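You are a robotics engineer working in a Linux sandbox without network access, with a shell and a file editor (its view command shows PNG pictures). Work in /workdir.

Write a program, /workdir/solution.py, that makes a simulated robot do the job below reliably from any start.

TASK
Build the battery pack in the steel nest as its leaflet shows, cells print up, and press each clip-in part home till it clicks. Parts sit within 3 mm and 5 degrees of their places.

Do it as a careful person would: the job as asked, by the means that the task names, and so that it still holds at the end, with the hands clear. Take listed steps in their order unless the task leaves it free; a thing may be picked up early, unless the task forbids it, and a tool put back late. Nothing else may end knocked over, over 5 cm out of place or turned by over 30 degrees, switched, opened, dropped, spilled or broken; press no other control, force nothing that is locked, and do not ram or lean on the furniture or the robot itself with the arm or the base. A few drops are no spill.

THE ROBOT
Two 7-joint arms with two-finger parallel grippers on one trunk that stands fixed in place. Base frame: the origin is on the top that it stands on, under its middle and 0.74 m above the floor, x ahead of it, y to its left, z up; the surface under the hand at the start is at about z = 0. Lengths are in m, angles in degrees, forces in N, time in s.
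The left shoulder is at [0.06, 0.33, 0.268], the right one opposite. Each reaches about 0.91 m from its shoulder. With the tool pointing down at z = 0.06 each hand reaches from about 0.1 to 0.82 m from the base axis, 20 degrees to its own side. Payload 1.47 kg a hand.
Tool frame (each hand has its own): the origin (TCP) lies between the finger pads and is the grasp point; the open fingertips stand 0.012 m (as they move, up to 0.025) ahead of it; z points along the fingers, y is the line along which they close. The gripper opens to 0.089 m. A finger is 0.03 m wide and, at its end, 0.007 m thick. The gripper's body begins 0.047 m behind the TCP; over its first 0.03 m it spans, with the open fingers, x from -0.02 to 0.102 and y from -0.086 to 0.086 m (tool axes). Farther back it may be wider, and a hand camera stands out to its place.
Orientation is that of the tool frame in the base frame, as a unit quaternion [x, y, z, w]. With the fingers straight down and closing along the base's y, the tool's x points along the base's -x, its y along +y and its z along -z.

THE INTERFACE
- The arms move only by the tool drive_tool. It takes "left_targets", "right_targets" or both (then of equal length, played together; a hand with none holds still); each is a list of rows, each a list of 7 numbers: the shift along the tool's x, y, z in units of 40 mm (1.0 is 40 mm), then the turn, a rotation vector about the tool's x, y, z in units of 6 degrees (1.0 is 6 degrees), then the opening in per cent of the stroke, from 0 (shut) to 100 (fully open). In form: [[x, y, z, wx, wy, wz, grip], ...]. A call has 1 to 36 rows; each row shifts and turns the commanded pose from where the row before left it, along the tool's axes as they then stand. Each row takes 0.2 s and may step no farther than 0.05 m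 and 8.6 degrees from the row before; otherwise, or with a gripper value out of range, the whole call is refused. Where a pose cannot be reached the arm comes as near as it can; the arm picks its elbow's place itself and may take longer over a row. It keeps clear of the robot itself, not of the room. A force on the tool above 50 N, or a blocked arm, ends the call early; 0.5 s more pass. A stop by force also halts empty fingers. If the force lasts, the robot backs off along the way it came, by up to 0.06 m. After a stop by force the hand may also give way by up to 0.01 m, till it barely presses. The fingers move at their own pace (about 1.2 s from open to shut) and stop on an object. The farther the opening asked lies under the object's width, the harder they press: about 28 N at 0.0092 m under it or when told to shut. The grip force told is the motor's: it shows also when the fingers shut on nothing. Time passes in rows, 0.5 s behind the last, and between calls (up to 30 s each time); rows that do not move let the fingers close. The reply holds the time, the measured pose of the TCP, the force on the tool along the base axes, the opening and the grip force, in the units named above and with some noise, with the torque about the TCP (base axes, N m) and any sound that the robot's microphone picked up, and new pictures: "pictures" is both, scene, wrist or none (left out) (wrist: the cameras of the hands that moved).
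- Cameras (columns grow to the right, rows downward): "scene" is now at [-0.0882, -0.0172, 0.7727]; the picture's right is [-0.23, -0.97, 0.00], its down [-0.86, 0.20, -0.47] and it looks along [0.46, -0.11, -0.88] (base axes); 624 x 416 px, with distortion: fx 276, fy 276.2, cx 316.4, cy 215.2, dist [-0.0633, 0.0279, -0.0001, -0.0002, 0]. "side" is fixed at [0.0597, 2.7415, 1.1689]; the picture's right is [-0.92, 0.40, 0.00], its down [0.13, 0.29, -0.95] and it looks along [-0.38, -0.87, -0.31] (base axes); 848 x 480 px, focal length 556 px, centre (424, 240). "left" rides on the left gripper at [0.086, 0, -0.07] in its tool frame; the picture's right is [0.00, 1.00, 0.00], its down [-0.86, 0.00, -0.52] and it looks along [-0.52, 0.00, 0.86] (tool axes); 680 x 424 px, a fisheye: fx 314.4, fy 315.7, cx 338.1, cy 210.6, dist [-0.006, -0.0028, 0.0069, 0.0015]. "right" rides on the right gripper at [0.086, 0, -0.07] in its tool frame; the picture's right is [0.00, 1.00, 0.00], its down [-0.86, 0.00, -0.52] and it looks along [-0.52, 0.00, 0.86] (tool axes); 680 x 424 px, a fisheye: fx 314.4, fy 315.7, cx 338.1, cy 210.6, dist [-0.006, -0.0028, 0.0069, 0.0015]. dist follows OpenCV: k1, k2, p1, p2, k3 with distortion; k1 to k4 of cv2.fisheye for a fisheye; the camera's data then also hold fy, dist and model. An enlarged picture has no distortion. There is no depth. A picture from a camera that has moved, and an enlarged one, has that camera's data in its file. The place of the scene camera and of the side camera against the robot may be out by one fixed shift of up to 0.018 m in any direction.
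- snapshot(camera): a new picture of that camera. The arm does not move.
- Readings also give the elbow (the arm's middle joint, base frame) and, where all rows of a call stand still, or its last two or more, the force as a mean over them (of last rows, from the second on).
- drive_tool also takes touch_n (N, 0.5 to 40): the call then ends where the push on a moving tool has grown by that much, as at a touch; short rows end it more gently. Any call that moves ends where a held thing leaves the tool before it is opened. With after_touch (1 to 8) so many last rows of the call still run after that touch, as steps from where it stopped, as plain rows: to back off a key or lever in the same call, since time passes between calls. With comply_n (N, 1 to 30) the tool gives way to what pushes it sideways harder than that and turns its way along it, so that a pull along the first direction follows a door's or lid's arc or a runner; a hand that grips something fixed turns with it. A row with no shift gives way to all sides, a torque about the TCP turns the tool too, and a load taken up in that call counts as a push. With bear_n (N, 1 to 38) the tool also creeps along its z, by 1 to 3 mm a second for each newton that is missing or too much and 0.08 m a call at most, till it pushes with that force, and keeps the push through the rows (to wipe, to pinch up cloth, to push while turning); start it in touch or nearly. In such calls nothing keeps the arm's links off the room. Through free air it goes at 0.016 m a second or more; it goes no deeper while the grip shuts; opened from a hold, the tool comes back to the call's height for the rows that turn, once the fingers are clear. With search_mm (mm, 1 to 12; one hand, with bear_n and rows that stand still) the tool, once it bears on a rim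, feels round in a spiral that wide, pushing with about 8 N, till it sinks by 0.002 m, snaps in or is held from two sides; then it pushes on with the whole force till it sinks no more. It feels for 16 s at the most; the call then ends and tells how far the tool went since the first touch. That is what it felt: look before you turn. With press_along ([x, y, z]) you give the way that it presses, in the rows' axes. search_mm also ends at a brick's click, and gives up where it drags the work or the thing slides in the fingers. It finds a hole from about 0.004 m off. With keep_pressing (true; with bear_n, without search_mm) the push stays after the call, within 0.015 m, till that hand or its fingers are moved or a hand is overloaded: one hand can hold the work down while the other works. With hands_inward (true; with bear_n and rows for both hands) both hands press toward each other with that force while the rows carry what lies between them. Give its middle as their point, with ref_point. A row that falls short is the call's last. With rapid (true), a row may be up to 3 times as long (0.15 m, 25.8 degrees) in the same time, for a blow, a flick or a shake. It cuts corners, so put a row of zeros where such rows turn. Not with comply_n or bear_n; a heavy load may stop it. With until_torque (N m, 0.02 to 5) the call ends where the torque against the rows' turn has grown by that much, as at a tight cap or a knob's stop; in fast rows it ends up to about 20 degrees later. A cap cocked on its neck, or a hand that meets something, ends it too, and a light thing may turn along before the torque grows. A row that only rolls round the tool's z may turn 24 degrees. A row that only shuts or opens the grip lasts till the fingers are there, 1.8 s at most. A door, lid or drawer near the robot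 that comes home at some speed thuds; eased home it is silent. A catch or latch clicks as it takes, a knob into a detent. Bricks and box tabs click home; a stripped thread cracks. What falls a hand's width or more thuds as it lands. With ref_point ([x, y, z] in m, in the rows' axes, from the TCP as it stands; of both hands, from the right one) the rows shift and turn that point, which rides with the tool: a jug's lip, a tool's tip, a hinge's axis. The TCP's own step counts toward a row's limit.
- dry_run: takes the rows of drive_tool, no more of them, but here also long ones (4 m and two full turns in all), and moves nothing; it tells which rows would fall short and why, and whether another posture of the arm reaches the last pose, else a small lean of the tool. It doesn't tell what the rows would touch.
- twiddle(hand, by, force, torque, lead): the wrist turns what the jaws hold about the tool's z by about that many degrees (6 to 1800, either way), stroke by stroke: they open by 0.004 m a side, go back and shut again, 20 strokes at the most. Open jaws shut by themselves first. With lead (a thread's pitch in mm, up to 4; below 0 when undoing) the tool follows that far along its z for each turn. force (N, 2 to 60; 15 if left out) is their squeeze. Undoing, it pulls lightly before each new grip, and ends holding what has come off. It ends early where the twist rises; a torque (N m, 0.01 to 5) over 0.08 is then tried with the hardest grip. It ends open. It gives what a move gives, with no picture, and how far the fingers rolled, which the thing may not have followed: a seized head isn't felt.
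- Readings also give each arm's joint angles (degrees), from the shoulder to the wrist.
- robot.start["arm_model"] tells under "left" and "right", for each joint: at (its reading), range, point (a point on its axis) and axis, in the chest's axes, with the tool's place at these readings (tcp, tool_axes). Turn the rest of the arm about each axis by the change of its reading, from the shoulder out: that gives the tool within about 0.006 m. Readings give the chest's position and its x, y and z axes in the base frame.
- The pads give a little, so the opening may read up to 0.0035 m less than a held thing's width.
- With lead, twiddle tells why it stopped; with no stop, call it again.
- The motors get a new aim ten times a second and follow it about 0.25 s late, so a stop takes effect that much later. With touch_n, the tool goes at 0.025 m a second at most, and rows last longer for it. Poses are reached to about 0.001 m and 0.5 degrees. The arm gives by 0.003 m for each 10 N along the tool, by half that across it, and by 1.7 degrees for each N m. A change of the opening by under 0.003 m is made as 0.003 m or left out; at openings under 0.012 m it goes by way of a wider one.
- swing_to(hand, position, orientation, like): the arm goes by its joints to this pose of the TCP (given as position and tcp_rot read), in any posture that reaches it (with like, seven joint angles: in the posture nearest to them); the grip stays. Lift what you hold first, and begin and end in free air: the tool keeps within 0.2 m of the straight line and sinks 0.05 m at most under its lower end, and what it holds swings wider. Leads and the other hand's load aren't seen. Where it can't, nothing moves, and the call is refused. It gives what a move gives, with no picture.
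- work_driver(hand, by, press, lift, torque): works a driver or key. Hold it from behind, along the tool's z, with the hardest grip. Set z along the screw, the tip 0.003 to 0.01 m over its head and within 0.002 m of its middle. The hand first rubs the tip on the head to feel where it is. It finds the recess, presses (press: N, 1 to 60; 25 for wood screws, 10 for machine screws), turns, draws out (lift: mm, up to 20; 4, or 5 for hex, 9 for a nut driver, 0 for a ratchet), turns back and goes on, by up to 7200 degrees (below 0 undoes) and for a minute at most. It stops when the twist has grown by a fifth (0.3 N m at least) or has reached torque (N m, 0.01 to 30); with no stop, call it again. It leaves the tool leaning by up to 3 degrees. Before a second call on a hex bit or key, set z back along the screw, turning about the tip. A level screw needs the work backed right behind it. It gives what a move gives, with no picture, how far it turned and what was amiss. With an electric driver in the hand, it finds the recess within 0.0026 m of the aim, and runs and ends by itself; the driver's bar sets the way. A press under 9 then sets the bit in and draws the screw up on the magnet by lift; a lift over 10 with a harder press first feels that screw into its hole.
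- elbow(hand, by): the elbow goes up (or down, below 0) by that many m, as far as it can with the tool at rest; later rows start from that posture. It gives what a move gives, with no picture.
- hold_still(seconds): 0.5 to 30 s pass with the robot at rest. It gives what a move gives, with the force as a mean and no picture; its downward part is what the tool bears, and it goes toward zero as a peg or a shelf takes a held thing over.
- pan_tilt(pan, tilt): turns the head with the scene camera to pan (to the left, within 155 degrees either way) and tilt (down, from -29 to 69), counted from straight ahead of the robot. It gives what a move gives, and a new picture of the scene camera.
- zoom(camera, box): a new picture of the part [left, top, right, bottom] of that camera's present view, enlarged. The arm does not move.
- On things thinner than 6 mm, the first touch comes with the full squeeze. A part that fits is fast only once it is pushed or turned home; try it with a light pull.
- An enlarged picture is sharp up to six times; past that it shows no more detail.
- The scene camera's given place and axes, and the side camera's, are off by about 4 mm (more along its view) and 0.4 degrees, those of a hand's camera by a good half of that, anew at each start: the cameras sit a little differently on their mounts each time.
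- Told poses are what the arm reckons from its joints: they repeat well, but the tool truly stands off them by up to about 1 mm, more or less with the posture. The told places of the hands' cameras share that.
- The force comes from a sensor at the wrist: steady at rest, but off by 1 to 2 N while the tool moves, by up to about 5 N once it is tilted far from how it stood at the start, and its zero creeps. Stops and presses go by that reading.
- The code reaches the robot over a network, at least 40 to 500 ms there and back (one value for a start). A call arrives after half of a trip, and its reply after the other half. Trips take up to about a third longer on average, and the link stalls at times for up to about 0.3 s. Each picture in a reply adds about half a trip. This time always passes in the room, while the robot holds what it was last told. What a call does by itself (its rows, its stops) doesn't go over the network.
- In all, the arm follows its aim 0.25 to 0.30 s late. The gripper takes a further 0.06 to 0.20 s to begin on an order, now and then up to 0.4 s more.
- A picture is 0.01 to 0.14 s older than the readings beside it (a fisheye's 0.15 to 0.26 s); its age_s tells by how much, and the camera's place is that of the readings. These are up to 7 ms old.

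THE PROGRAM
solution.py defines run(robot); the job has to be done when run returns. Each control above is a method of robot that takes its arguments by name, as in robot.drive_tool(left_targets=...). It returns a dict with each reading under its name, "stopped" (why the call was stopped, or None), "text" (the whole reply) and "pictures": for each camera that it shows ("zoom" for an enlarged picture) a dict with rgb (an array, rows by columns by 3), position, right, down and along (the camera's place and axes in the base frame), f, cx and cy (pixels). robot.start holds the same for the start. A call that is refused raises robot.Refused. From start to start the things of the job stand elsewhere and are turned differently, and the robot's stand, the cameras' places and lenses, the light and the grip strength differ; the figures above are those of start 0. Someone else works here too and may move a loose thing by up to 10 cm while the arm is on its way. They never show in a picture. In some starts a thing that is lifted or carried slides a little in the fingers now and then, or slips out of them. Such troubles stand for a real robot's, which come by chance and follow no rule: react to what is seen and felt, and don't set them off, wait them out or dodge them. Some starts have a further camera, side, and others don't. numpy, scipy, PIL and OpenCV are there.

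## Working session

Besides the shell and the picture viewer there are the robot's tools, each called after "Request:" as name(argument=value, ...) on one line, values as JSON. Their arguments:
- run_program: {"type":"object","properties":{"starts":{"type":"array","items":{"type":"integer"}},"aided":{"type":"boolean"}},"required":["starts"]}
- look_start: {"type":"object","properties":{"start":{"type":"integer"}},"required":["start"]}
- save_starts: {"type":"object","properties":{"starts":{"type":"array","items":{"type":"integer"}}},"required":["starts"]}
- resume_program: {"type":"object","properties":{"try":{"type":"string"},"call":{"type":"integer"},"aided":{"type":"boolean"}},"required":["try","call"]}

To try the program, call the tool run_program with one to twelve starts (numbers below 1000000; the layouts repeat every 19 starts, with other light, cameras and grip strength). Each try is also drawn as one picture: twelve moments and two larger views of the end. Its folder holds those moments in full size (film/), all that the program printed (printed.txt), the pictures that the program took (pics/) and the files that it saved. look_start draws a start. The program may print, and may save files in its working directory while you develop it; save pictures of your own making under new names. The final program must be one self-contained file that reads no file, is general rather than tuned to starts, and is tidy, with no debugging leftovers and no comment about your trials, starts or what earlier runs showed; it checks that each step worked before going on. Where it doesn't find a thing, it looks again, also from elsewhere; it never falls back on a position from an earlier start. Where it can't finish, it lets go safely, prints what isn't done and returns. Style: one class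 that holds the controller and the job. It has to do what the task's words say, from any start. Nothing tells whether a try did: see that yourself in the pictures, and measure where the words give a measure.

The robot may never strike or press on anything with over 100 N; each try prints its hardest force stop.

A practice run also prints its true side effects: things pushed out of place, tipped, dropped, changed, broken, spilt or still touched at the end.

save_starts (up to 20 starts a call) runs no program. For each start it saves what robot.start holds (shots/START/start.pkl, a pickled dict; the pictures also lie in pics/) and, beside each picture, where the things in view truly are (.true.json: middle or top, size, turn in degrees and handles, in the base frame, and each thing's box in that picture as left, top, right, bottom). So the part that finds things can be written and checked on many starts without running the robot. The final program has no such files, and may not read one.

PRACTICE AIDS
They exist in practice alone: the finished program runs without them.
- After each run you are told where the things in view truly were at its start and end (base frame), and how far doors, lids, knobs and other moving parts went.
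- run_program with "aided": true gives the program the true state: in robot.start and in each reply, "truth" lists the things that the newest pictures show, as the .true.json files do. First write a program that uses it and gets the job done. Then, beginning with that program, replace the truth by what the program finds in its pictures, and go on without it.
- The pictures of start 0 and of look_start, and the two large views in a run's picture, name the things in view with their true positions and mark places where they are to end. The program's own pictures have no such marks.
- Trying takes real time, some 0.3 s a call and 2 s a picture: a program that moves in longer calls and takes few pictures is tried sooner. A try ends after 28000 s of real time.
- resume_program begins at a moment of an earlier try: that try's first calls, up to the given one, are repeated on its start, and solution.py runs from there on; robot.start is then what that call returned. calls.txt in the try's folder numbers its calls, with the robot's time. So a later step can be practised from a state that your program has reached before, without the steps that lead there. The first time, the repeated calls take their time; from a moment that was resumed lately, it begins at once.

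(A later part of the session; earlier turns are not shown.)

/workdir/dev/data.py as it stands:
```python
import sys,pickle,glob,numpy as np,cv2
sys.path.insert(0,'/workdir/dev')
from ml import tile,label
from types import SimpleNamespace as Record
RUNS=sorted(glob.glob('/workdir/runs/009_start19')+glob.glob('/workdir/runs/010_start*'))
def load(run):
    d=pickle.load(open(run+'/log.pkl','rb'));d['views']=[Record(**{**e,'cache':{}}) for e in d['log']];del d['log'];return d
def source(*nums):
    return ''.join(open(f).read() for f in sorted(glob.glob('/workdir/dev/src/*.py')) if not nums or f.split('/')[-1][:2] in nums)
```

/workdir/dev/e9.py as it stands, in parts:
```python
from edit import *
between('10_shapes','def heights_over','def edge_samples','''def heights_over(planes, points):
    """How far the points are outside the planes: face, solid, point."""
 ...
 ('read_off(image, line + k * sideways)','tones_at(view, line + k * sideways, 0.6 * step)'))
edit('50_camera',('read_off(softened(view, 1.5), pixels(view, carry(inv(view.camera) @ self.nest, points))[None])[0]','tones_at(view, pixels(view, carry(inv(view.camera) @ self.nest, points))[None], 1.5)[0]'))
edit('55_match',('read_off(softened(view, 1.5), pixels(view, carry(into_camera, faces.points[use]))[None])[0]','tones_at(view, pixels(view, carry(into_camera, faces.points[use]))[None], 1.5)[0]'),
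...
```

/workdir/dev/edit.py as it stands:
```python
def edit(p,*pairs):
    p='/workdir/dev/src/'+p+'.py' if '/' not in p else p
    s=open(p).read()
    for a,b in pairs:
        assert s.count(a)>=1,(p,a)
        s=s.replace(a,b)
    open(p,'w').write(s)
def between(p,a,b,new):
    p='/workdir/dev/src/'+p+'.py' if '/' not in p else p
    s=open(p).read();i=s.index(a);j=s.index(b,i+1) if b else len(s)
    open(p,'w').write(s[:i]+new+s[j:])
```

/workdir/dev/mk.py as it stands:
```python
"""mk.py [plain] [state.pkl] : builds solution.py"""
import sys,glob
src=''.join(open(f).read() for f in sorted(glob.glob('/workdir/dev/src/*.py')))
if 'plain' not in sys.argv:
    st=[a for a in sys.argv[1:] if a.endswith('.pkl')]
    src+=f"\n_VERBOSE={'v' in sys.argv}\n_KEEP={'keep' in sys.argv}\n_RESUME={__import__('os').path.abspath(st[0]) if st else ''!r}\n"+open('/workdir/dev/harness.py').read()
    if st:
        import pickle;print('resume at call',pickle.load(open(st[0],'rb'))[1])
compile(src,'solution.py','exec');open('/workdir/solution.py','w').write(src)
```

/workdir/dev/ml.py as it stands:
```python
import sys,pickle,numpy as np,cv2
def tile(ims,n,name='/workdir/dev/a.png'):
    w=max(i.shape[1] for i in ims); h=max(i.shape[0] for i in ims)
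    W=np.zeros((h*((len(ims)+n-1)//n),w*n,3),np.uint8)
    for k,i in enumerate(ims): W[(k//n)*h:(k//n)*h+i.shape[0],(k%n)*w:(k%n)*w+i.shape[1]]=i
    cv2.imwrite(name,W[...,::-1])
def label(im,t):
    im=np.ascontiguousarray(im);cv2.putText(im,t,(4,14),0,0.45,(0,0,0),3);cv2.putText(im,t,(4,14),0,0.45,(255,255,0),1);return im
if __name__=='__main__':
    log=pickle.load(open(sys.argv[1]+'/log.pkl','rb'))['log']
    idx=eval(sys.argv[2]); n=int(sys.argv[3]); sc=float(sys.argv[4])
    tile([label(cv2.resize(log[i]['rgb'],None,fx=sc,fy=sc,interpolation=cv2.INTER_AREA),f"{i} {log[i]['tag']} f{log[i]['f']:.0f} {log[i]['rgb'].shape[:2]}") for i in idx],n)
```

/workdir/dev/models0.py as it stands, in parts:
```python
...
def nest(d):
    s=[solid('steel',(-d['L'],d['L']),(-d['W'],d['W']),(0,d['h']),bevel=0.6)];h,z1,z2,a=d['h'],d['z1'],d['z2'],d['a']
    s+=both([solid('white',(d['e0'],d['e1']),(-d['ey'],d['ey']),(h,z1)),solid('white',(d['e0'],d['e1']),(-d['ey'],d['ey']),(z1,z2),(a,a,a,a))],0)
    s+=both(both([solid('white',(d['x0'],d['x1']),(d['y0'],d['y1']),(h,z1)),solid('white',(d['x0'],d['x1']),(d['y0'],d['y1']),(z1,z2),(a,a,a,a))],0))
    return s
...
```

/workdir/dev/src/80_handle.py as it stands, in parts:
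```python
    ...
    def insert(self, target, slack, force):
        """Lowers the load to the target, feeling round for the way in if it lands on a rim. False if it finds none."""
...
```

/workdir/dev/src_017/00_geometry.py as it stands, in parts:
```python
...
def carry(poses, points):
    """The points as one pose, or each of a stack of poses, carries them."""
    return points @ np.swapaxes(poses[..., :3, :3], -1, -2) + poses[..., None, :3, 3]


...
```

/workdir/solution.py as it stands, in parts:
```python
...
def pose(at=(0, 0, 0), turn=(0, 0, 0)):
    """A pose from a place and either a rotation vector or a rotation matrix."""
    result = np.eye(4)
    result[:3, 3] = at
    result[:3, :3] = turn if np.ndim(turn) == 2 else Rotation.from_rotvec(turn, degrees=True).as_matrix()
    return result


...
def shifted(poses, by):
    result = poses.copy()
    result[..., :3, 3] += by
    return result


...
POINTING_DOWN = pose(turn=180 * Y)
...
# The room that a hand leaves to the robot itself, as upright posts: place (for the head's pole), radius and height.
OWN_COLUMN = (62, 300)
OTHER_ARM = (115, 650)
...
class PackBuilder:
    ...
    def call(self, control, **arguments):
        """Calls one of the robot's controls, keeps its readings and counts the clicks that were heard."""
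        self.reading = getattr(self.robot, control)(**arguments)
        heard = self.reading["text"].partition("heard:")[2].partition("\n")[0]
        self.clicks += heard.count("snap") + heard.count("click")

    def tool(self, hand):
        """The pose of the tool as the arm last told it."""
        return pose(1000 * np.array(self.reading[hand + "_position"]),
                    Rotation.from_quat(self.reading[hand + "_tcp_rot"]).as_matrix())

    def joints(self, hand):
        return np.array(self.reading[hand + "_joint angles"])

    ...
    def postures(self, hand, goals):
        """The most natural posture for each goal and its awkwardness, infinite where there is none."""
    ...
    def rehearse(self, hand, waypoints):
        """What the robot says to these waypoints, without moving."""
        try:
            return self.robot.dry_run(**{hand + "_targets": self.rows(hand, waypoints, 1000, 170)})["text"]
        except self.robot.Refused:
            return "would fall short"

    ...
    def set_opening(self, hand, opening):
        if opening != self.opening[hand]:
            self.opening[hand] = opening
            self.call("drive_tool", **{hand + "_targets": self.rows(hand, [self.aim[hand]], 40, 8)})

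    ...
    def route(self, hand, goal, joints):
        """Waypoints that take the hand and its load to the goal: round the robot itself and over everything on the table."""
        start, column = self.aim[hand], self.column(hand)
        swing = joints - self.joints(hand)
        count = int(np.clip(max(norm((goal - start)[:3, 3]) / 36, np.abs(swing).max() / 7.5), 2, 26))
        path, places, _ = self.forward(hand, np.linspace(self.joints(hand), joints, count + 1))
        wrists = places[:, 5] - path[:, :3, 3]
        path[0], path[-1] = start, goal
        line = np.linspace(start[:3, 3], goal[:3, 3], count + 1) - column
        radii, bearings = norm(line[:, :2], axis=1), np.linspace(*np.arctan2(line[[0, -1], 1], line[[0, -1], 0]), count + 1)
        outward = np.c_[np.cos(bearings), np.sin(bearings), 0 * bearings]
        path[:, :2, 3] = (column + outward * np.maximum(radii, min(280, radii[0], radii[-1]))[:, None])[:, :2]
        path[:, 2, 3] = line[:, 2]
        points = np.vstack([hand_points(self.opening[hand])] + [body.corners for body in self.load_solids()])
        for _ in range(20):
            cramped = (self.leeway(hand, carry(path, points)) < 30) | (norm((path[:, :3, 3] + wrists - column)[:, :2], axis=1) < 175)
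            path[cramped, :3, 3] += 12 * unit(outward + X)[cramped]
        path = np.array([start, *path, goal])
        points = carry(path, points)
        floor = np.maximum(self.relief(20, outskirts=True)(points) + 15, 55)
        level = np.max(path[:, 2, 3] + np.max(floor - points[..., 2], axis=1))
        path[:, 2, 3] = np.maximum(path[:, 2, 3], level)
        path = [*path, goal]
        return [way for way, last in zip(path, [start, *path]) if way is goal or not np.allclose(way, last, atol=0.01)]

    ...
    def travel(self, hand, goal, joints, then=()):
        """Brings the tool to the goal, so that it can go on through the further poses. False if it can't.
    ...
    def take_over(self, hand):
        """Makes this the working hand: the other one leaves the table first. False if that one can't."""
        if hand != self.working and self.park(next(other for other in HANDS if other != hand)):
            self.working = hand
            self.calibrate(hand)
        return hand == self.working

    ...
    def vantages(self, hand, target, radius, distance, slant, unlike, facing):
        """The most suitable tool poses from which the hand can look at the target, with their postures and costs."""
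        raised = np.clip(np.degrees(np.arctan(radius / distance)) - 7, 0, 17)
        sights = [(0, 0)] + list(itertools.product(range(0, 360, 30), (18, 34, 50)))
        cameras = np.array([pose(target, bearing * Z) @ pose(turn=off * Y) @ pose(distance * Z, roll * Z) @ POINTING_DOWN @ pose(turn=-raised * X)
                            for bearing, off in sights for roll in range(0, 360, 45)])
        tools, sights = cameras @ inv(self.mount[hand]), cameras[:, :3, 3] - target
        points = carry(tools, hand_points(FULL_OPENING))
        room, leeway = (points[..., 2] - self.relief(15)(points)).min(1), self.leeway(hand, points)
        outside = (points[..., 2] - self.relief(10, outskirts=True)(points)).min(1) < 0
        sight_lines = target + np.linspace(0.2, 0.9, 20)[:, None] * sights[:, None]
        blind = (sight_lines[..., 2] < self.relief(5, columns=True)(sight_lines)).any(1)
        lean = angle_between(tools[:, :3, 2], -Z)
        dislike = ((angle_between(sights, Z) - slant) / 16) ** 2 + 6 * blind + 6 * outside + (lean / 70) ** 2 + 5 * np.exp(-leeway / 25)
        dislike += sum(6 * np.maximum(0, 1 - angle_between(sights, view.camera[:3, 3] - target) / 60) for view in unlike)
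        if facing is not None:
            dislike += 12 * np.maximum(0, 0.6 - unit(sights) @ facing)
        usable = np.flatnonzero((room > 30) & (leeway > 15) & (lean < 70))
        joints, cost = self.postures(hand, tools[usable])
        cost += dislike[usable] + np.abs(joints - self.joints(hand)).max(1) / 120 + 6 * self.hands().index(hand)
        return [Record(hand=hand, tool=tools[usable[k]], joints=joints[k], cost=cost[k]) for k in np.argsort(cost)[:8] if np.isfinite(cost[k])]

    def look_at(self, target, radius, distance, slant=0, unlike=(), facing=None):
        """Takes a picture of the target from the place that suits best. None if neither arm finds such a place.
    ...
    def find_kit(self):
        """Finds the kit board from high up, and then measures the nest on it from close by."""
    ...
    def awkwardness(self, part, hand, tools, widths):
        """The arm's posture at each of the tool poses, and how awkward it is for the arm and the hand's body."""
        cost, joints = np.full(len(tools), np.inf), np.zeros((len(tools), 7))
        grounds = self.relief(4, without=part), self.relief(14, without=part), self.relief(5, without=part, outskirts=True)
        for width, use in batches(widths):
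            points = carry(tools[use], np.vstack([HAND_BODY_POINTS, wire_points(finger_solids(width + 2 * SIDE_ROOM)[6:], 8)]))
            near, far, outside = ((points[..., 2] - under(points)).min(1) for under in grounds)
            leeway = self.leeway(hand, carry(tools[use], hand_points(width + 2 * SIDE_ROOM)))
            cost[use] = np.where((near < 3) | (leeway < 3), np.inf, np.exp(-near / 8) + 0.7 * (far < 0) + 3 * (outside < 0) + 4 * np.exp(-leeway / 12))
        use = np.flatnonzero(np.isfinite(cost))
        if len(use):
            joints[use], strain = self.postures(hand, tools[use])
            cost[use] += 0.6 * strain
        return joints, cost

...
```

Request:
run_program(starts=[55,25,28], aided=true)

```text
start 55: the program ran to its end; ended at 1004 s after 535 calls; force stops 0; side effects: none; picture: runs/019_start55/film.png
truly, at the start (base frame, m): pack chassis middle [0.177, -0.005, 0.022], turned 33.0 degrees; pack cell middle [0.108, -0.468, 0.005], turned -131.0 degrees; spacer pad middle [0.433, -0.265, 0.01], turned 46.0 degrees; pack cell middle [0.299, -0.341, 0.013], turned -90.0 degrees; protection board middle [0.447, -0.34, 0.021], turned -90.0 degrees; tab bridge middle [0.062, -0.221, 0.005], turned 30.0 degrees; terminal block middle [0.313, -0.406, 0.014], turned -156.0 degrees; fuse middle [0.399, -0.463, 0.009], turned -90.0 degrees; pack cover middle [0.34, 0.025, 0.023], turned -90.0 degrees; terminal cap middle [0.34, -0.469, 0.011], turned -117.0 degrees; pack leaflet middle [0.626, -0.201, 0.133], turned -93.0 degrees; new anvil middle [0.365, 0.15, 0.019], turned -90.0 degrees; anvil holder middle [0.365, 0.15, 0.005], turned -90.0 degrees; pack kit board middle [0.335, -0.18, 0.008], turned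 -90.0 degrees; work t-shirt middle [0.134, -0.644, 0.046], its own corners (two of the hem, then the upper outer ends) [[0.092, -0.741, 0.002], [0.11, -0.71, 0.002], [0.174, -0.741, 0.031], [0.16, -0.739, 0.004]], the middle of its top edge [0.156, -0.585, 0.079], 12% lying open; assembly nest middle [0.27, -0.18, 0.018], turned -90.0 degrees
truly, at the end (base frame, m): pack chassis middle [0.177, -0.005, 0.022], turned 33.0 degrees; pack cell middle [0.108, -0.468, 0.005], turned -131.0 degrees; spacer pad middle [0.433, -0.265, 0.01], turned 46.0 degrees; pack cell middle [0.299, -0.341, 0.013], turned -90.0 degrees; protection board middle [0.447, -0.34, 0.021], turned -90.0 degrees; tab bridge middle [0.062, -0.221, 0.005], turned 30.0 degrees; terminal block middle [0.313, -0.406, 0.014], turned -156.0 degrees; fuse middle [0.399, -0.463, 0.009], turned -90.0 degrees; pack cover middle [0.34, 0.025, 0.023], turned -90.0 degrees; terminal cap middle [0.34, -0.469, 0.011], turned -117.0 degrees; assembly nest middle [0.27, -0.18, 0.018], turned -90.0 degrees; pack kit board middle [0.335, -0.18, 0.008], turned -90.0 degrees; work t-shirt middle [0.134, -0.64, 0.043], its own corners (two of the hem, then the upper outer ends) [[0.092, -0.741, 0.002], [0.11, -0.71, 0.002], [0.176, -0.739, 0.034], [0.16, -0.739, 0.005]], the middle of its top edge [0.154, -0.568, 0.064], 13% lying open; pack leaflet middle [0.626, -0.201, 0.133], turned -93.0 degrees
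[('dry', 2), (('drive', False), 6), (('grip', False, 2), 5), (('grip', False, 4), 1), (('grip', True, 1), 18), (('grip', True, 2), 4), (('grip', True, 4), 4), (('look', True, 1), 27), (('look', True, 4), 8), (('swing', False), 2), (('swing', True), 23)]

start 25: the program ran to its end; ended at 945 s after 636 calls; force stops 0; side effects: none; picture: runs/019_start25/film.png
truly, at the start (base frame, m): pack chassis middle [0.164, 0.087, 0.023], turned 77.0 degrees; pack cell middle [0.165, -0.26, 0.013], turned -15.0 degrees; spacer pad middle [0.38, -0.221, 0.01], turned 89.0 degrees; pack cell middle [0.296, -0.426, 0.01], turned -170.0 degrees; protection board middle [0.397, -0.29, 0.021], turned -90.0 degrees; tab bridge middle [0.14, -0.392, 0.013], turned 168.0 degrees; terminal block middle [0.38, -0.421, 0.011], turned -90.0 degrees; fuse middle [0.278, -0.371, 0.011], turned -142.0 degrees; pack cover middle [0.332, -0.017, 0.023], turned -91.0 degrees; terminal cap middle [0.427, -0.417, 0.011], turned -40.0 degrees; pack leaflet middle [0.582, -0.202, 0.133], turned -87.0 degrees; pack kit board middle [0.285, -0.13, 0.008], turned -90.0 degrees; work t-shirt middle [0.084, -0.594, 0.046], its own corners (two of the hem, then the upper outer ends) [[0.042, -0.691, 0.002], [0.06, -0.66, 0.002], [0.124, -0.691, 0.031], [0.11, -0.689, 0.004]], the middle of its top edge [0.106, -0.535, 0.079], 12% lying open; assembly nest middle [0.22, -0.13, 0.018], turned -90.0 degrees; new anvil middle [0.315, 0.2, 0.019], turned -90.0 degrees; anvil holder middle [0.315, 0.2, 0.005], turned -90.0 degrees
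truly, at the end (base frame, m): pack chassis middle [0.164, 0.087, 0.023], turned 77.0 degrees; pack cell middle [0.165, -0.26, 0.013], turned -15.0 degrees; spacer pad middle [0.38, -0.221, 0.01], turned 89.0 degrees; pack cell middle [0.296, -0.426, 0.01], turned -170.0 degrees; protection board middle [0.397, -0.29, 0.021], turned -90.0 degrees; tab bridge middle [0.14, -0.392, 0.013], turned 168.0 degrees; terminal block middle [0.38, -0.421, 0.011], turned -90.0 degrees; fuse middle [0.278, -0.371, 0.011], turned -142.0 degrees; pack cover middle [0.332, -0.017, 0.023], turned -91.0 degrees; terminal cap middle [0.427, -0.417, 0.011], turned -40.0 degrees; work t-shirt middle [0.084, -0.581, 0.032], its own corners (two of the hem, then the upper outer ends) [[0.042, -0.691, 0.002], [0.06, -0.66, 0.002], [0.132, -0.682, 0.041], [0.107, -0.686, 0.013]], the middle of its top edge [0.106, -0.494, 0.031], 15% lying open; assembly nest middle [0.22, -0.13, 0.018], turned -90.0 degrees; pack kit board middle [0.285, -0.13, 0.008], turned -90.0 degrees; pack leaflet middle [0.582, -0.202, 0.133], turned -87.0 degrees; burnt anvil middle [0.335, 0.47, 0.014], turned -90.0 degrees; stop bar middle [0.243, 0.35, 0.096], turned -90.0 degrees
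[('dry', 1), (('drive', False), 2), (('grip', False, 2), 3), (('grip', False, 4), 2), (('grip', True, 1), 19), (('grip', True, 2), 5), (('grip', True, 4), 2), (('look', False, 4), 1), (('look', True, 1), 26), (('look', True, 2), 2), (('look', True, 4), 6), (('swing', False), 2), (('swing', True), 36)]

start 28: the program ran to its end; ended at 889 s after 475 calls; force stops 3, the hardest at 50 N; side effects: die stop came off; picture: runs/019_start28/film.png
truly, at the start (base frame, m): pack chassis middle [0.26, -0.136, 0.023], turned -74.0 degrees; pack cell middle [0.046, -0.575, 0.005], turned -12.0 degrees; spacer pad middle [0.362, -0.578, 0.016], turned 1.0 degrees; pack cell middle [0.299, -0.541, 0.013], turned -90.0 degrees; protection board middle [0.447, -0.54, 0.021], turned -90.0 degrees; tab bridge middle [0.031, -0.445, 0.005], turned -16.0 degrees; terminal block middle [0.394, -0.674, 0.006], turned 171.0 degrees; fuse middle [0.338, -0.651, 0.011], turned 6.0 degrees; pack cover middle [0.443, -0.365, 0.023], turned -120.0 degrees; terminal cap middle [0.473, -0.691, 0.006], turned -84.0 degrees; new anvil middle [0.365, -0.05, 0.019], turned -90.0 degrees; die leaflet middle [0.604, 0.1, 0.133], turned -90.0 degrees; anvil holder middle [0.365, -0.05, 0.005], turned -90.0 degrees; stop bar middle [0.293, 0.1, 0.096], turned -90.0 degrees; upper die shoe middle [0.287, 0.1, 0.073], turned -90.0 degrees; keeper plate middle [0.26, 0.1, 0.044], turned -90.0 degrees
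truly, at the end (base frame, m): pack chassis middle [0.26, -0.136, 0.023], turned -74.0 degrees; pack cell middle [0.046, -0.575, 0.005], turned -12.0 degrees; spacer pad middle [0.362, -0.578, 0.016], turned 1.0 degrees; pack cell middle [0.299, -0.541, 0.013], turned -90.0 degrees; protection board middle [0.447, -0.54, 0.021], turned -90.0 degrees; pack cover middle [0.443, -0.365, 0.023], turned -120.0 degrees; terminal cap middle [0.473, -0.691, 0.006], turned -84.0 degrees; stop bar middle [0.29, 0.1, 0.1], turned -90.0 degrees; upper die shoe middle [0.287, 0.1, 0.073], turned -90.0 degrees; new anvil middle [0.365, -0.05, 0.019], turned -90.0 degrees; anvil holder middle [0.365, -0.05, 0.005], turned -90.0 degrees; keeper plate middle [0.26, 0.1, 0.044], turned -90.0 degrees; knurled nut middle [0.242, 0.1, 0.055], turned -90.0 degrees; burnt anvil middle [0.385, 0.22, 0.014], turned -90.0 degrees; die leaflet middle [0.604, 0.1, 0.133], turned -90.0 degrees; pack kit board middle [0.335, -0.38, 0.008], turned -90.0 degrees
[('dry', 1), (('drive', np.False_), 15), (('grip', False, 2), 2), (('grip', False, 4), 1), (('grip', True, 1), 20), (('grip', True, 2), 3), (('grip', True, 4), 5), (('look', True, 1), 29), (('look', True, 2), 1), (('look', True, 4), 5), (('swing', True), 18)]
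```

```bash
cd /workdir/dev; sed -e 's/(1 is at the shoulder)//' -e 's/  */ /g' -e 's/\[ /[/g' -e 's/\. / /g' -e 's/\.\]/]/g' -e "s/the arm would meet the robot's//" -e 's/reaches the last pose//' -e 's/ and [0-9.]* degrees//' ../runs/019_start55/log.txt | cut -c1-190 | head -c 11000
```

```text
0 look [270 -150 10] True 1 right [40 -30 8 167 -6 42 -98] [261 -145 108]
1 grip c1.9 want[150 -23 -74 158 -13 80 -159] [62 -221 10] True 1 right [156 -37 -82 158 -22 84 -148] [62 -221 85]
2 look [31 -445 10] True 1 right [-97 -64 -54 174 -29 78 -28] [-8 -448 101]
3 grip c0.2 want[139 -21 2 167 -21 72 -18] [20 -196 10] True 1 right [78 -56 78 167 27 74 -63] [19 -197 84]
 dry 12 row 1:  body; short by 0.091 m; another posture of the arm )
 dry 29 row 2:  body; short by 0.091 m; another posture of the arm )
 swing True None
4 look [270 -150 10] True 4 right [36 -18 4 156 3 51 7] [280 -145 108]
6 look [140 -392 10] True 1 right [25 -8 -46 154 -11 75 -123] [205 -407 82]
7 grip c0.0 want[51 9 0 132 3 38 -72] [340 25 10] True 1 right [54 9 -3 132 4 38 -73] [339 26 86]
8 look [31 -445 10] True 1 right [-93 -18 -56 159 3 70 148] [-34 -460 81]
 dry 24 row 24:  body; short by 0.097 m; no clear posture  from here)
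 dry 1 row 1:  body; short by 0.161 m; no clear posture  from here)
9 grip c2.2 want[5 -14 1 167 -18 78 -10] [140 -392 10] False 2 right [-93 -18 -56 159 3 70 148] [-34 -460 81]
10 look [140 -392 10] True 1 right [79 -50 -81 155 -44 96 -97] [204 -373 81]
11 grip c0.3 want[79 -18 -6 166 20 72 -162] [20 -196 10] True 1 right [140 -60 -82 165 -30 77 -115] [20 -196 84]
12 look [140 -392 10] True 1 right [64 -54 -86 150 -41 95 -88] [206 -407 81]
13 grip c3.6 want[-124 -5 -0 157 10 79 6] [31 -445 10] True 1 right [-45 -32 -86 157 -14 80 32] [30 -444 84]
14 look [172 -368 10] True 1 right [-48 -23 -13 166 11 69 91] [177 -425 90]
15 grip c0.0 want[71 22 -2 113 -7 47 112] [270 -150 10] True 2 left [-51 -51 109 110 48 62 76] [267 -149 82]
16 look [270 -150 10] True 1 left [-60 -40 112 111 52 64 59] [281 -146 107]
 dry 28 row 16: the arm is stretched; short by 0.019 m; another posture of the arm )
 dry 1 row 1: the arm would meet the other arm; short by 0.246 m; another posture of the arm )
 dry 28 row 16: the arm is stretched; short by 0.014 m; another posture of the arm )
 swing True None
 dry 15 row 4: the arm is stretched; short by 0.007 m; another posture of the arm )
 dry 26 row 24:  body; short by 0.206 m; another posture of the arm )
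 dry 1 row 1:  body; short by 0.305 m; another posture of the arm )
 dry 25 row 23:  body; short by 0.212 m; another posture of the arm )
 swing True None
 dry 27 row 23:  body; short by 0.017 m; another posture of the arm )
 dry 27 row 25:  body; short by 0.251 m; another posture of the arm )
 dry 1 row 1:  body; short by 0.208 m; another posture of the arm )
 dry 27 row 25:  body; short by 0.251 m; another posture of the arm )
 swing True None
 dry 27 row 25:  body; short by 0.25 m; another posture of the arm )
 dry 27 row 26:  body; short by 0.19 m; another posture of the arm )
 dry 1 row 1:  body; short by 0.154 m; another posture of the arm )
 dry 27 row 26:  body; short by 0.19 m; another posture of the arm )
 swing True None
 dry 27 row 26:  body; short by 0.19 m; another posture of the arm )
 dry 28 row 21:  body; short by 0.218 m; another posture of the arm )
 dry 1 row 1:  body; short by 0.218 m; another posture of the arm )
 dry 28 row 21:  body; short by 0.218 m; another posture of the arm )
 swing True None
 dry 28 row 22:  body; short by 0.018 m; another posture of the arm )
 dry 28 row 24:  body; short by 0.007 m; another posture of the arm )
 dry 1 row 1: joint 2, 4 at its end ; short by 0.26 m; another posture of the arm )
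 dry 28 row 24:  body; short by 0.007 m; another posture of the arm )
 swing True None
 dry 28 row 24:  body; short by 0.006 m; another posture of the arm )
 dry 21 row 17:  body; short by 0.023 m; another posture of the arm )
 dry 1 row 1: joint 2, 4 at its end ; short by 0.308 m; another posture of the arm )
 dry 21 row 17:  body; short by 0.024 m; another posture of the arm )
 swing True None
 dry 21 row 17:  body; short by 0.022 m; no clear posture  from here; it does with the tool turned by [1.0, -12.0, -9.0] degrees about the ba
 dry 16 row 12:  body; short by 0.015 m; another posture of the arm )
 dry 1 row 1:  body; short by 0.23 m; another posture of the arm )
 dry 16 row 12:  body; short by 0.015 m; another posture of the arm )
 swing True None
 dry 15 row 12:  body; short by 0.007 m; another posture of the arm )
 dry 15 row 11:  body; short by 0.034 m; another posture of the arm )
 dry 1 row 1:  body; short by 0.248 m; another posture of the arm )
 dry 15 row 11:  body; short by 0.034 m; another posture of the arm )
 swing False None
18 look [20 -196 10] True 47 left [81 27 -18 127 84 68 -150] [94 -153 56]
19 grip c0.0 want[50 10 1 131 3 39 -97] [340 25 10] True 2 right [97 14 -47 130 20 42 -110] [342 25 84]
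20 look [62 -221 10] True 1 right [104 -10 -43 155 3 73 -110] [107 -173 82]
21 grip c0.8 want[-144 -18 -2 168 21 75 15] [31 -445 10] True 1 right [-84 -47 -76 168 -18 74 51] [31 -444 85]
 drive False stopped in row 3 (right hand): the arm was blocked (arm near the robot's body); the commanded pose is now the measured one
 dry 1 row 1:  body; short by 0.192 m; another posture of the arm )
 dry 14 row 1:  body; short by 0.034 m; another posture of the arm )
 drive False None
 swing True None
22 look [140 -392 10] True 4 right [-1 -11 3 159 -12 72 -133] [204 -373 82]
23 grip c0.6 want[-33 -18 -1 164 8 74 7] [172 -368 10] True 1 right [-30 -18 -4 164 7 74 8] [172 -368 84]
24 look [440 -330 10] True 1 right [-18 1 15 136 5 50 23] [450 -335 108]
25 grip c0.5 want[-49 -25 3 172 -28 70 -24] [62 -479 10] True 1 right [-38 -25 -9 171 -32 73 -20] [61 -478 85]
26 look [62 -221 10] True 1 right [49 -41 32 168 21 74 -100] [79 -185 101]
 dry 15 row 14:  body; short by 0.015 m; no clear posture  from here)
 dry 1 row 1:  body; short by 0.169 m; no clear posture  from here)
27 grip c2.7 want[-16 -22 1 168 -10 75 -9] [140 -392 10] False 2 right [49 -41 32 168 21 74 -100] [79 -185 101]
28 look [62 -221 10] True 1 right [27 -14 14 161 17 73 -114] [128 -201 82]
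29 grip c0.0 want[43 -13 1 155 -6 51 -16] [270 -150 10] True 1 right [15 -14 30 155 3 51 -23] [270 -150 85]
 dry 20 row 16:  body; short by 0.015 m; another posture of the arm )
 dry 20 row 16:  body; short by 0.012 m; another posture of the arm )
 swing True None
 dry 13 row 10:  body; short by 0.016 m; another posture of the arm )
 dry 12 row 10:  body; short by 0.018 m; another posture of the arm )
 dry 12 row 10:  body; short by 0.018 m; another posture of the arm )
 swing True None
 dry 12 row 10:  body; short by 0.02 m; another posture of the arm )
 dry 12 row 10:  body; short by 0.036 m; another posture of the arm )
 dry 1 row 1:  body; short by 0.157 m; another posture of the arm )
 dry 12 row 10:  body; short by 0.036 m; another posture of the arm )
 swing True None
 dry 15 row 13:  body; short by 0.038 m; another posture of the arm )
 dry 28 row 19:  body; short by 0.007 m; another posture of the arm )
 dry 1 row 1:  body; short by 0.025 m; another posture of the arm )
 dry 28 row 19:  body; short by 0.007 m; another posture of the arm )
 swing False None
 dry 15 row 13:  body; short by 0.222 m; another posture of the arm )
 dry 15 row 13:  body; short by 0.222 m; another posture of the arm )
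 swing True None
 dry 27 row 23:  body; short by 0.018 m; another posture of the arm )
 dry 19 row 18:  body; short by 0.168 m; another posture of the arm )
 dry 1 row 1:  body; short by 0.203 m; another posture of the arm )
 dry 19 row 18:  body; short by 0.168 m; another posture of the arm )
 swing True None
 dry 19 row 18:  body; short by 0.17 m; another posture of the arm )
 dry 21 row 18:  body; short by 0.017 m; another posture of the arm )
 dry 1 row 1:  body; short by 0.217 m; another posture of the arm )
 dry 21 row 18:  body; short by 0.017 m; another posture of the arm )
 swing True None
 dry 13 row 10:  body; short by 0.005 m; another posture of the arm )
 dry 13 row 11:  body; short by 0.033 m; another posture of the arm )
 dry 13 row 11:  body; short by 0.033 m; another posture of the arm )
 swing True None
 dry 27 row 24:  body; short by 0.004 m; another posture of the arm )
 dry 28 row 23: the arm would meet the other arm; short by 0.02 m; another posture of the arm )
 dry 1 row 1:  body; short by 0.703 m; another posture of the arm )
 dry 28 row 23: the arm would meet the other arm; short by 0.035 m; another posture of the arm )
 swing True None
 dry 15 row 4: the arm is stretched; short by 0.006 m; another posture of the arm )
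30 look [20 -196 10] True 46 left [22 35 46 129 61 41 -141] [94 -152 58]
 drive False None
31 grip c3.2 want[-82 -29 1 169 -6 66 -10] [62 -479 10] True 5 right [-13 -76 -72 163 -53 102 39] [62 -479 84]
32 look [140 -392 10] True 1 right [7 -7 -32 153 -7 74 123] [204 -413 83]
33 grip c0.0 want[62 30 -2 102 -16 79 -24] [340 25 10] True 1 right [51 30 11 101 -22 81 -20] [340 26 85]
34 look [62 -479 10] True 1 right [3 -33 -46 165 -40 80 -76] [120 -485 91]
 drive False None
35 grip c0.1 want[67 50 -8 80 -37 21 -118] [440 -330 10] True 5 left [-101 -52 157 82 -13 17 -133] [441 -330 85]
 drive False None
36 look [31 -445 10] True 5 right [-109 -14 -39 159 9 70 142] [-32 -460 81]
37 grip c0.0 want[0 -3 0 147 -3 36 82] [440 -330 10] True 1 right [-23 -2 24 147 -2 35 81] [439 -328 83]
38 look [62 -479 10] True 1 right [-68 -94 -73 171 -50 94 6] [23 -482 101]
39 grip c3.6 want[-90 -6 0 158 -8 78 -5] [31 -445 10] True 1 right [-13 -30 -80 156 -27 87 18] [31 -445 85]
40 look [340 25 10] True 1 right [44 14 8 120 -4 55 -5] [345 34 108]
 dry 23 row 19:  body; short by 0.224 m; another posture of the arm )
 dry 23 row 19:  body; short by 0.219 m; another posture of the arm )
 swing True None
41 grip c0.5 want[148 -15 7 168 -27 74 163] [20 -196 10] True 5 right [159 -15 -4 168 -29 75 164] [21 -196 85]
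 dry 24 row 2:  body; short by 0.024 m; another posture of the arm )
 dry 1 row 1:  body; short by 0.437 m; another posture of the arm )
 dry 15 row 1:  body; short by 0.024 m; another posture of the arm )
 swing True None
42 look [440 -330 10] True 4 right [-1 -5 -4 145 12 42 76] [440 -340 108]
 dry 18 row 17:  body; short by 0.192 m; another posture of the arm )
 dry 1 row 1: joint 2, 4 at its end ; short by 0.223 m; another posture of the arm )
 dry 19 row 18:  body; short by 0.189 m; another posture of the arm )
 swing True None
 dry 15 row 14:  body; short by 0.188 m; another posture of the arm )
43 grip c0.6 want[125 -30 6 170 -13 68 158] [20 -196 10] False 5 right [34 -48 8 161 -28 53 75] [340 -195 240]
44 look [31 -445 10] True 1 right [-95 -19 -54 159 2 70 148] [-35 -459 84]
45 grip c0.3 want[77 -14 -6 164 20 74 -164] [20 -196 10] True 1 right [132 -29 -67 164 -1 70 -144] [20 -196 85]
46 look [172 -368 10] True 1 right [58 -61 -52 169 -44 90 -81] [205 -346 100]
48 look [62 -479 10] True 1 right [-22 -51 -34 172 -39 79 75] [101 -481 101]
49 grip c0.2 want[147 -13 2 165 -25 75 -16] [20 -196 10] True 1 right [108 -18 45 166 -15 71 -25] [20 -197 84]
 dry 30 row 2:  body; short by 0.058 m; another posture of the arm )
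 dry 1 row 1:  body; short by 0.247 
```

```bash
cd /workdir/dev; cat > b2.py <<'E'
import sys,pickle;sys.path.insert(0,'/workdir')
from data import *
exec(source())
from scipy.optimize import least_squares
np.set_printoptions(suppress=True,linewidth=200,precision=0)
D=[d for d in pickle.load(open('body_d.pkl','rb')) if d['qq'][3]<178.5 and min(d['res'])[0]<110]
col=np.array([60,-330,0.]);T=np.array([d['T'] for d in D]);print(len(T))
def spheres(p):
    s=p[:-3].reshape(-1,4).copy();s[:4,1]=0
    return np.vstack([s,s[4:]*[1,-1,1,1]])
def dist(p):
    s=spheres(p);P=carry(T,s[:,:3])-col
    return np.hypot(norm(P[...,:2],axis=-1),np.maximum(0,P[...,2]-p[-1]))-s[:,3]-p[-2]*(P[...,2]>200)-p[-3]*(P[...,2]<35)
p0=np.array([[88,0,-85,80],[-45,0,-105,80],[0,0,-135,100],[0,0,-200,100],[0,20,15,75],[0,35,-30,80],[0,25,-70,90]],float).ravel();p0=np.r_[p0,0,0,300]
r=least_squares(lambda p:np.r_[dist(p).min(1),0.03*(p-p0)],p0,loss='soft_l1',f_scale=2)
print(spheres(r.x),r.x[-3:]);e=dist(r.x);k=e.argmin(1);e=e.min(1)
print(np.percentile(e,[1,5,25,50,75,95,99]),np.bincount(k))
for j in range(10):
    if (k==j).any(): print(j,np.percentile(e[k==j],[5,50,95]))
for d,x,j in zip(D,e,k):
    if abs(x)>9: print(int(x),j,d['bearing'],d['z'],d['lean'],int(d['d']),int(d['yaw']),d['qq'],d['gap'])
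E
python b2.py
```

```text
279
[[  84.    0.  -93.  100.]
 [ -13.    0.  -86.  118.]
 [  -0.    0. -135.  100.]
 [  -0.    0. -200.  100.]
 [  -0.   15.   12.   90.]
 [ -12.   60.  -28.   70.]
 [   7.   37.  -50.  100.]
 [  -0.  -15.   12.   90.]
 [ -12.  -60.  -28.   70.]
 [   7.  -37.  -50.  100.]] [ -8.  -5. 269.]
[-15.  -8.  -3.  -0.   3.  11.  17.] [60 36  0  0 49 21 33 41 12 27]
0 [-8. -0. 14.]
1 [-5. -1. 11.]
4 [-15.  -0.  13.]
5 [-5.  1. 13.]
6 [-7. -0. 10.]
7 [-6.  0.  8.]
8 [-9. -2.  5.]
9 [-8.  0.  6.]
16 7 0 60 60 -50 14 [-32.   6.  -0. 156.  16.  76. 120.] 0
15 1 0 60 30 50 195 [ 22. -33.   3. 177. -13.  64.  17.] 0
14 4 0 60 45 -35 140 [-19.  -8.  -1. 163.  12.  69.  10.] 0
15 5 0 20 60 97 131 [ 56.  11.   0. 165. -40.  63. 143.] 0
16 0 0 20 30 -15 347 [-37. -11.  33. 168.  14.  51. 175.] 0
12 1 0 60 45 -67 189 [-38. -17.  -3. 172.  19.  68. -64.] 0
9 4 0 20 45 37 70 [ 21.   1.   1. 165. -14.  59. 143.] 0
14 4 0 60 45 0 58 [ -0.  -5.  -0. 160.   0.  70. 121.] 0
11 6 0 20 45 65 81 [ 33.  -1.   1. 168. -25.  57. 156.] 0
13 4 0 20 60 -5 154 [ -3.  18.   0. 151.   2.  71.  21.] 0
9 5 0 20 45 49 100 [ 27.   0.   1. 166. -18.  58. 123.] 0
17 7 0 20 60 -41 257 [ -26.   17.    0.  153.   14.   70. -116.] 0
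9 0 0 20 60 -94 6 [-52.  13.   1. 162.  41.  64.  84.] 0
12 4 0 20 60 -10 142 [ -7.  18.   0. 151.   3.  71.  28.] 0
9 4 0 60 45 -8 103 [ -5.  -6.  -0. 161.   3.  70.  70.] 0
-10 7 60 20 45 16 190 [ 70.  -2.   0. 168.  -5.  59.   5.] 0
-9 0 60 20 30 67 8 [  81.  -16.    3.  176.  -27.   46. -141.] 0
-10 4 60 20 60 -27 177 [ 41.  15.  -0. 157.   8.  68. -24.] 0
-16 4 60 20 60 -60 163 [ 17.  12.  -0. 162.  16.  65. -42.] 0
35 0 60 20 20 -107 334 [ 56. -17.  -4. 178.  50.  25. 151.] 0
12 5 60 20 30 -11 104 [ 56. -13.  -0. 172.   4.  50.  67.] 0
-9 0 100 20 60 -86 307 [ 48.  12.  -2. 163.  32.  64. 148.] 0
-11 8 100 60 60 -82 231 [  46.   -0.   -2.  166.   24.   73. -127.] 0
9 6 100 200 20 -9 45 [ 96. -59.  -0. 163.   2.  96. 130.] 0
9 5 -80 200 20 46 119 [-65. -62.   3. 164.  -7.  95.  77.] 0
27 0 -80 20 20 -98 358 [-85. -18.  -7. 177.  42.  28. 132.] 1
10 9 -80 20 45 92 247 [-35.  -7.   3. 175. -38.  54.  14.] 0
10 0 -80 200 20 101 1 [ -60.  -62.    4.  167.  -17.   79. -156.] 0
9 0 -80 200 0 -108 353 [ -78.  -65.   -2.  167.   -2.   78. -172.] 0
-15 4 -80 20 60 29 2 [ -60.   15.    0.  158.   -8.   68. -154.] 0
14 0 -80 20 60 -85 12 [-130.   13.    1.  161.   34.   65.   87.] 0
10 6 -80 200 0 47 53 [-81. -80.   1. 170.   1.  90. 125.] 0
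-15 4 -80 20 60 -71 147 [-131.   11.   -1.  164.   19.   64.  -38.] 0
10 1 -80 200 30 106 216 [-42. -74.   9. 171. -19.  94.   4.] 0
-15 4 -80 20 45 -45 149 [-108.   -4.   -1.  171.   13.   58.  -11.] 0
-11 9 -80 120 45 -72 300 [-123.  -35.   -4.  171.   16.   85. -174.] 0
```

```bash
cd /workdir/dev; python - <<'E'
from edit import *
edit('10_shapes',('OWN_COLUMN = (62, 300)','OWN_COLUMN = (52, 300)'))
edit('50_camera',('5 * np.exp(-leeway / 25)','8 * np.exp(-leeway / 25)'),('leeway > 15','leeway > 25'))
edit('70_plan',('4 * np.exp(-leeway / 12)','5 * np.exp(-leeway / 14)'))
edit('40_arm',('points)) < 30)','points)) < 35)'))
E
cat > t_tour.py <<'E'
def run(robot):
    import time,collections,pickle
    np.set_printoptions(suppress=True,linewidth=200,precision=0)
    b=PackBuilder(robot);b.find_kit();b.take_over('right');b.hands=lambda:['right','left'];vant=b.vantages
    b.vantages=lambda hand,*a:vant(hand,*a) if hand=='right' else []
    rng=np.random.default_rng(int(abs(robot.start['right_position'][0])*1e4));log=open('log.txt','w');stat=collections.Counter();data=[]
    G=pose((330,-330,200),90*Z)@POINTING_DOWN;q,c=b.postures('right',G[None]);b.travel('right',G,q[0])
    for actual in (88,10):
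        b.set_opening('right',actual)
        for told in (88,10):
            b.opening['right']=told
            t=b.rehearse('right',[shifted(G,-x*X) for x in range(100,260,5)]);print(actual,told,t.partition('(')[2][:70])
        b.opening['right']=actual
    for name in ('rehearse','swing','drive'):
        def wrap(name=name,f=getattr(b,name)):
            def g(*a,**k):
                q0=b.joints(a[0]);t0=b.aim[a[0]];r=f(*a,**k)
                if name=='rehearse' and 'fall short' in r and len(a[1])>1: print('    dry',len(data),len(a[1]),r.partition('(')[2][:200],file=log)
                if name=='swing' or name=='drive' and not r: print('   ',name,r,b.reading['stopped'],file=log);stat[name,r]+=1
                if name=='rehearse': stat['dry']+=1
                if name!='swing': data.append((name,q0,t0,a[1],r,b.joints(a[0]),b.opening[a[0]]))
                return r
            setattr(b,name,g)
        wrap()
    spots=[(62,-221),(140,-392),(20,-196),(172,-368),(270,-150),(440,-330),(340,25),(296,-406)] if b.nest[1,3]>-300 else [(31,-445),(62,-479),(46,-575),(179,-304),(270,-380),(473,-690),(340,-180),(296,-606)]
    for n in range(70):
        spot=np.array([*spots[rng.integers(len(spots))],10.]);stat['dry']=0
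        if n>35 and abs(b.joints('right')[2])>35:
            q0=b.joints('right');t=b.reading['clock'];T=b.tool('right');b.call('elbow',hand='right',by=0.2);print('   elbow',q0,b.joints('right'),round(b.reading['clock']-t,1),(b.tool('right')-T)[:3,3],b.reading['stopped'],file=log)
        if n%2==0:
            a=rng.uniform(0,6.3);facing=np.array([np.cos(a),np.sin(a),0]) if n%4 else None
            v=b.look_at(spot,40,185,32,facing=facing);r=v is not None;kind='look'
        else:
            hand='right'
            tools=np.array([pose(spot+75*Z,rng.uniform(0,360)*Z)@POINTING_DOWN@pose(turn=rng.uniform(-60,60)*Y) for _ in range(6)])
            q,c=b.awkwardness(None,hand,tools,np.full(6,20.));k=np.argmin(c)
            if c[k]>9: continue
            r=b.take_over(hand);b.set_opening(hand,27);r=r and b.travel(hand,tools[k],q[k]);kind=f'grip c{c[k]:.1f} want{q[k]}'
        stat[kind[:4],bool(r),min(stat['dry'],4)]+=1
        print(n,kind,spot,r,stat['dry'],b.joints(b.working),b.tool(b.working)[:3,3],file=log,flush=True)
    print(sorted(stat.items(),key=str));pickle.dump(data,open('data.pkl','wb'))
E
python mk.py plain; cat t_tour.py >> ../solution.py
```

```text
(no output)
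```

Request:
run_program(starts=[55,28], aided=true)

```text
start 55: the program ran to its end; ended at 701 s after 366 calls; force stops 0; side effects: none; picture: runs/020_start55/film.png
truly, at the start (base frame, m): pack chassis middle [0.177, -0.005, 0.022], turned 33.0 degrees; pack cell middle [0.108, -0.468, 0.005], turned -131.0 degrees; spacer pad middle [0.433, -0.265, 0.01], turned 46.0 degrees; pack cell middle [0.299, -0.341, 0.013], turned -90.0 degrees; protection board middle [0.447, -0.34, 0.021], turned -90.0 degrees; tab bridge middle [0.062, -0.221, 0.005], turned 30.0 degrees; terminal block middle [0.313, -0.406, 0.014], turned -156.0 degrees; fuse middle [0.399, -0.463, 0.009], turned -90.0 degrees; pack cover middle [0.34, 0.025, 0.023], turned -90.0 degrees; terminal cap middle [0.34, -0.469, 0.011], turned -117.0 degrees; pack leaflet middle [0.626, -0.201, 0.133], turned -93.0 degrees; new anvil middle [0.365, 0.15, 0.019], turned -90.0 degrees; anvil holder middle [0.365, 0.15, 0.005], turned -90.0 degrees; pack kit board middle [0.335, -0.18, 0.008], turned -90.0 degrees; work t-shirt middle [0.134, -0.644, 0.046], its own corners (two of the hem, then the upper outer ends) [[0.092, -0.741, 0.002], [0.11, -0.71, 0.002], [0.174, -0.741, 0.031], [0.16, -0.739, 0.004]], the middle of its top edge [0.156, -0.585, 0.079], 12% lying open; assembly nest middle [0.27, -0.18, 0.018], turned -90.0 degrees
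truly, at the end (base frame, m): pack chassis middle [0.177, -0.005, 0.022], turned 33.0 degrees; pack cell middle [0.108, -0.468, 0.005], turned -131.0 degrees; spacer pad middle [0.433, -0.265, 0.01], turned 46.0 degrees; pack cell middle [0.299, -0.341, 0.013], turned -90.0 degrees; protection board middle [0.447, -0.34, 0.021], turned -90.0 degrees; tab bridge middle [0.062, -0.221, 0.005], turned 30.0 degrees; terminal block middle [0.313, -0.406, 0.014], turned -155.0 degrees; fuse middle [0.399, -0.463, 0.009], turned -90.0 degrees; pack cover middle [0.392, -0.038, 0.023], turned -89.0 degrees; terminal cap middle [0.34, -0.469, 0.011], turned -117.0 degrees; assembly nest middle [0.27, -0.18, 0.018], turned -90.0 degrees; pack kit board middle [0.335, -0.18, 0.008], turned -90.0 degrees; new anvil middle [0.365, 0.15, 0.019], turned -90.0 degrees; anvil holder middle [0.365, 0.15, 0.005], turned -90.0 degrees; pack leaflet middle [0.626, -0.201, 0.133], turned -93.0 degrees; stop bar middle [0.293, 0.3, 0.096], turned -90.0 degrees
88 88 row 5: the arm would meet the robot's body; short by 0.005 m and 0.0 d
88 10 row 5: the arm would meet the robot's body; short by 0.005 m and 0.0 d
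10 88 row 12: the arm would meet the robot's body; short by 0.004 m and 0.0 
10 10 row 12: the arm would meet the robot's body; short by 0.004 m and 0.0 
[('dry', 2), (('grip', False, 2), 6), (('grip', True, 1), 23), (('grip', True, 4), 1), (('look', True, 1), 32), (('look', True, 4), 3), (('swing', True), 7)]

start 28: the program ran to its end; ended at 715 s after 348 calls; force stops 0; side effects: none; picture: runs/020_start28/film.png
truly, at the start (base frame, m): pack chassis middle [0.26, -0.136, 0.023], turned -74.0 degrees; pack cell middle [0.046, -0.575, 0.005], turned -12.0 degrees; spacer pad middle [0.362, -0.578, 0.016], turned 1.0 degrees; pack cell middle [0.299, -0.541, 0.013], turned -90.0 degrees; protection board middle [0.447, -0.54, 0.021], turned -90.0 degrees; tab bridge middle [0.031, -0.445, 0.005], turned -16.0 degrees; terminal block middle [0.394, -0.674, 0.006], turned 171.0 degrees; fuse middle [0.338, -0.651, 0.011], turned 6.0 degrees; pack cover middle [0.443, -0.365, 0.023], turned -120.0 degrees; terminal cap middle [0.473, -0.691, 0.006], turned -84.0 degrees; new anvil middle [0.365, -0.05, 0.019], turned -90.0 degrees; die leaflet middle [0.604, 0.1, 0.133], turned -90.0 degrees; anvil holder middle [0.365, -0.05, 0.005], turned -90.0 degrees; stop bar middle [0.293, 0.1, 0.096], turned -90.0 degrees; upper die shoe middle [0.287, 0.1, 0.073], turned -90.0 degrees; keeper plate middle [0.26, 0.1, 0.044], turned -90.0 degrees
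truly, at the end (base frame, m): pack chassis middle [0.26, -0.136, 0.023], turned -74.0 degrees; pack cell middle [0.046, -0.575, 0.005], turned -12.0 degrees; spacer pad middle [0.362, -0.578, 0.016], turned 1.0 degrees; pack cell middle [0.299, -0.541, 0.013], turned -90.0 degrees; protection board middle [0.447, -0.54, 0.021], turned -90.0 degrees; tab bridge middle [-0.069, -0.446, 0.005], turned -21.0 degrees; terminal block middle [0.394, -0.674, 0.006], turned 171.0 degrees; fuse middle [0.338, -0.651, 0.011], turned 6.0 degrees; pack cover middle [0.443, -0.365, 0.023], turned -120.0 degrees; terminal cap middle [0.473, -0.691, 0.006], turned -84.0 degrees; assembly nest middle [0.27, -0.38, 0.018], turned -90.0 degrees; pack kit board middle [0.335, -0.38, 0.008], turned -90.0 degrees; work t-shirt middle [0.134, -0.844, 0.046], its own corners (two of the hem, then the upper outer ends) [[0.092, -0.941, 0.002], [0.11, -0.91, 0.002], [0.173, -0.941, 0.031], [0.16, -0.939, 0.004]], the middle of its top edge [0.156, -0.785, 0.079], 12% lying open; pack leaflet middle [0.648, -0.428, 0.133], turned -91.0 degrees
88 88 row 6: the arm would meet the robot's body; short by 0.008 m and 0.0 d
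88 10 row 6: the arm would meet the robot's body; short by 0.008 m and 0.0 d
10 88 row 12: the arm would meet the robot's body; short by 0.004 m and 0.0 
10 10 row 12: the arm would meet the robot's body; short by 0.004 m and 0.0 
[('dry', 1), (('grip', True, 1), 33), (('grip', True, 4), 2), (('look', True, 1), 35), (('swing', True), 1)]
```

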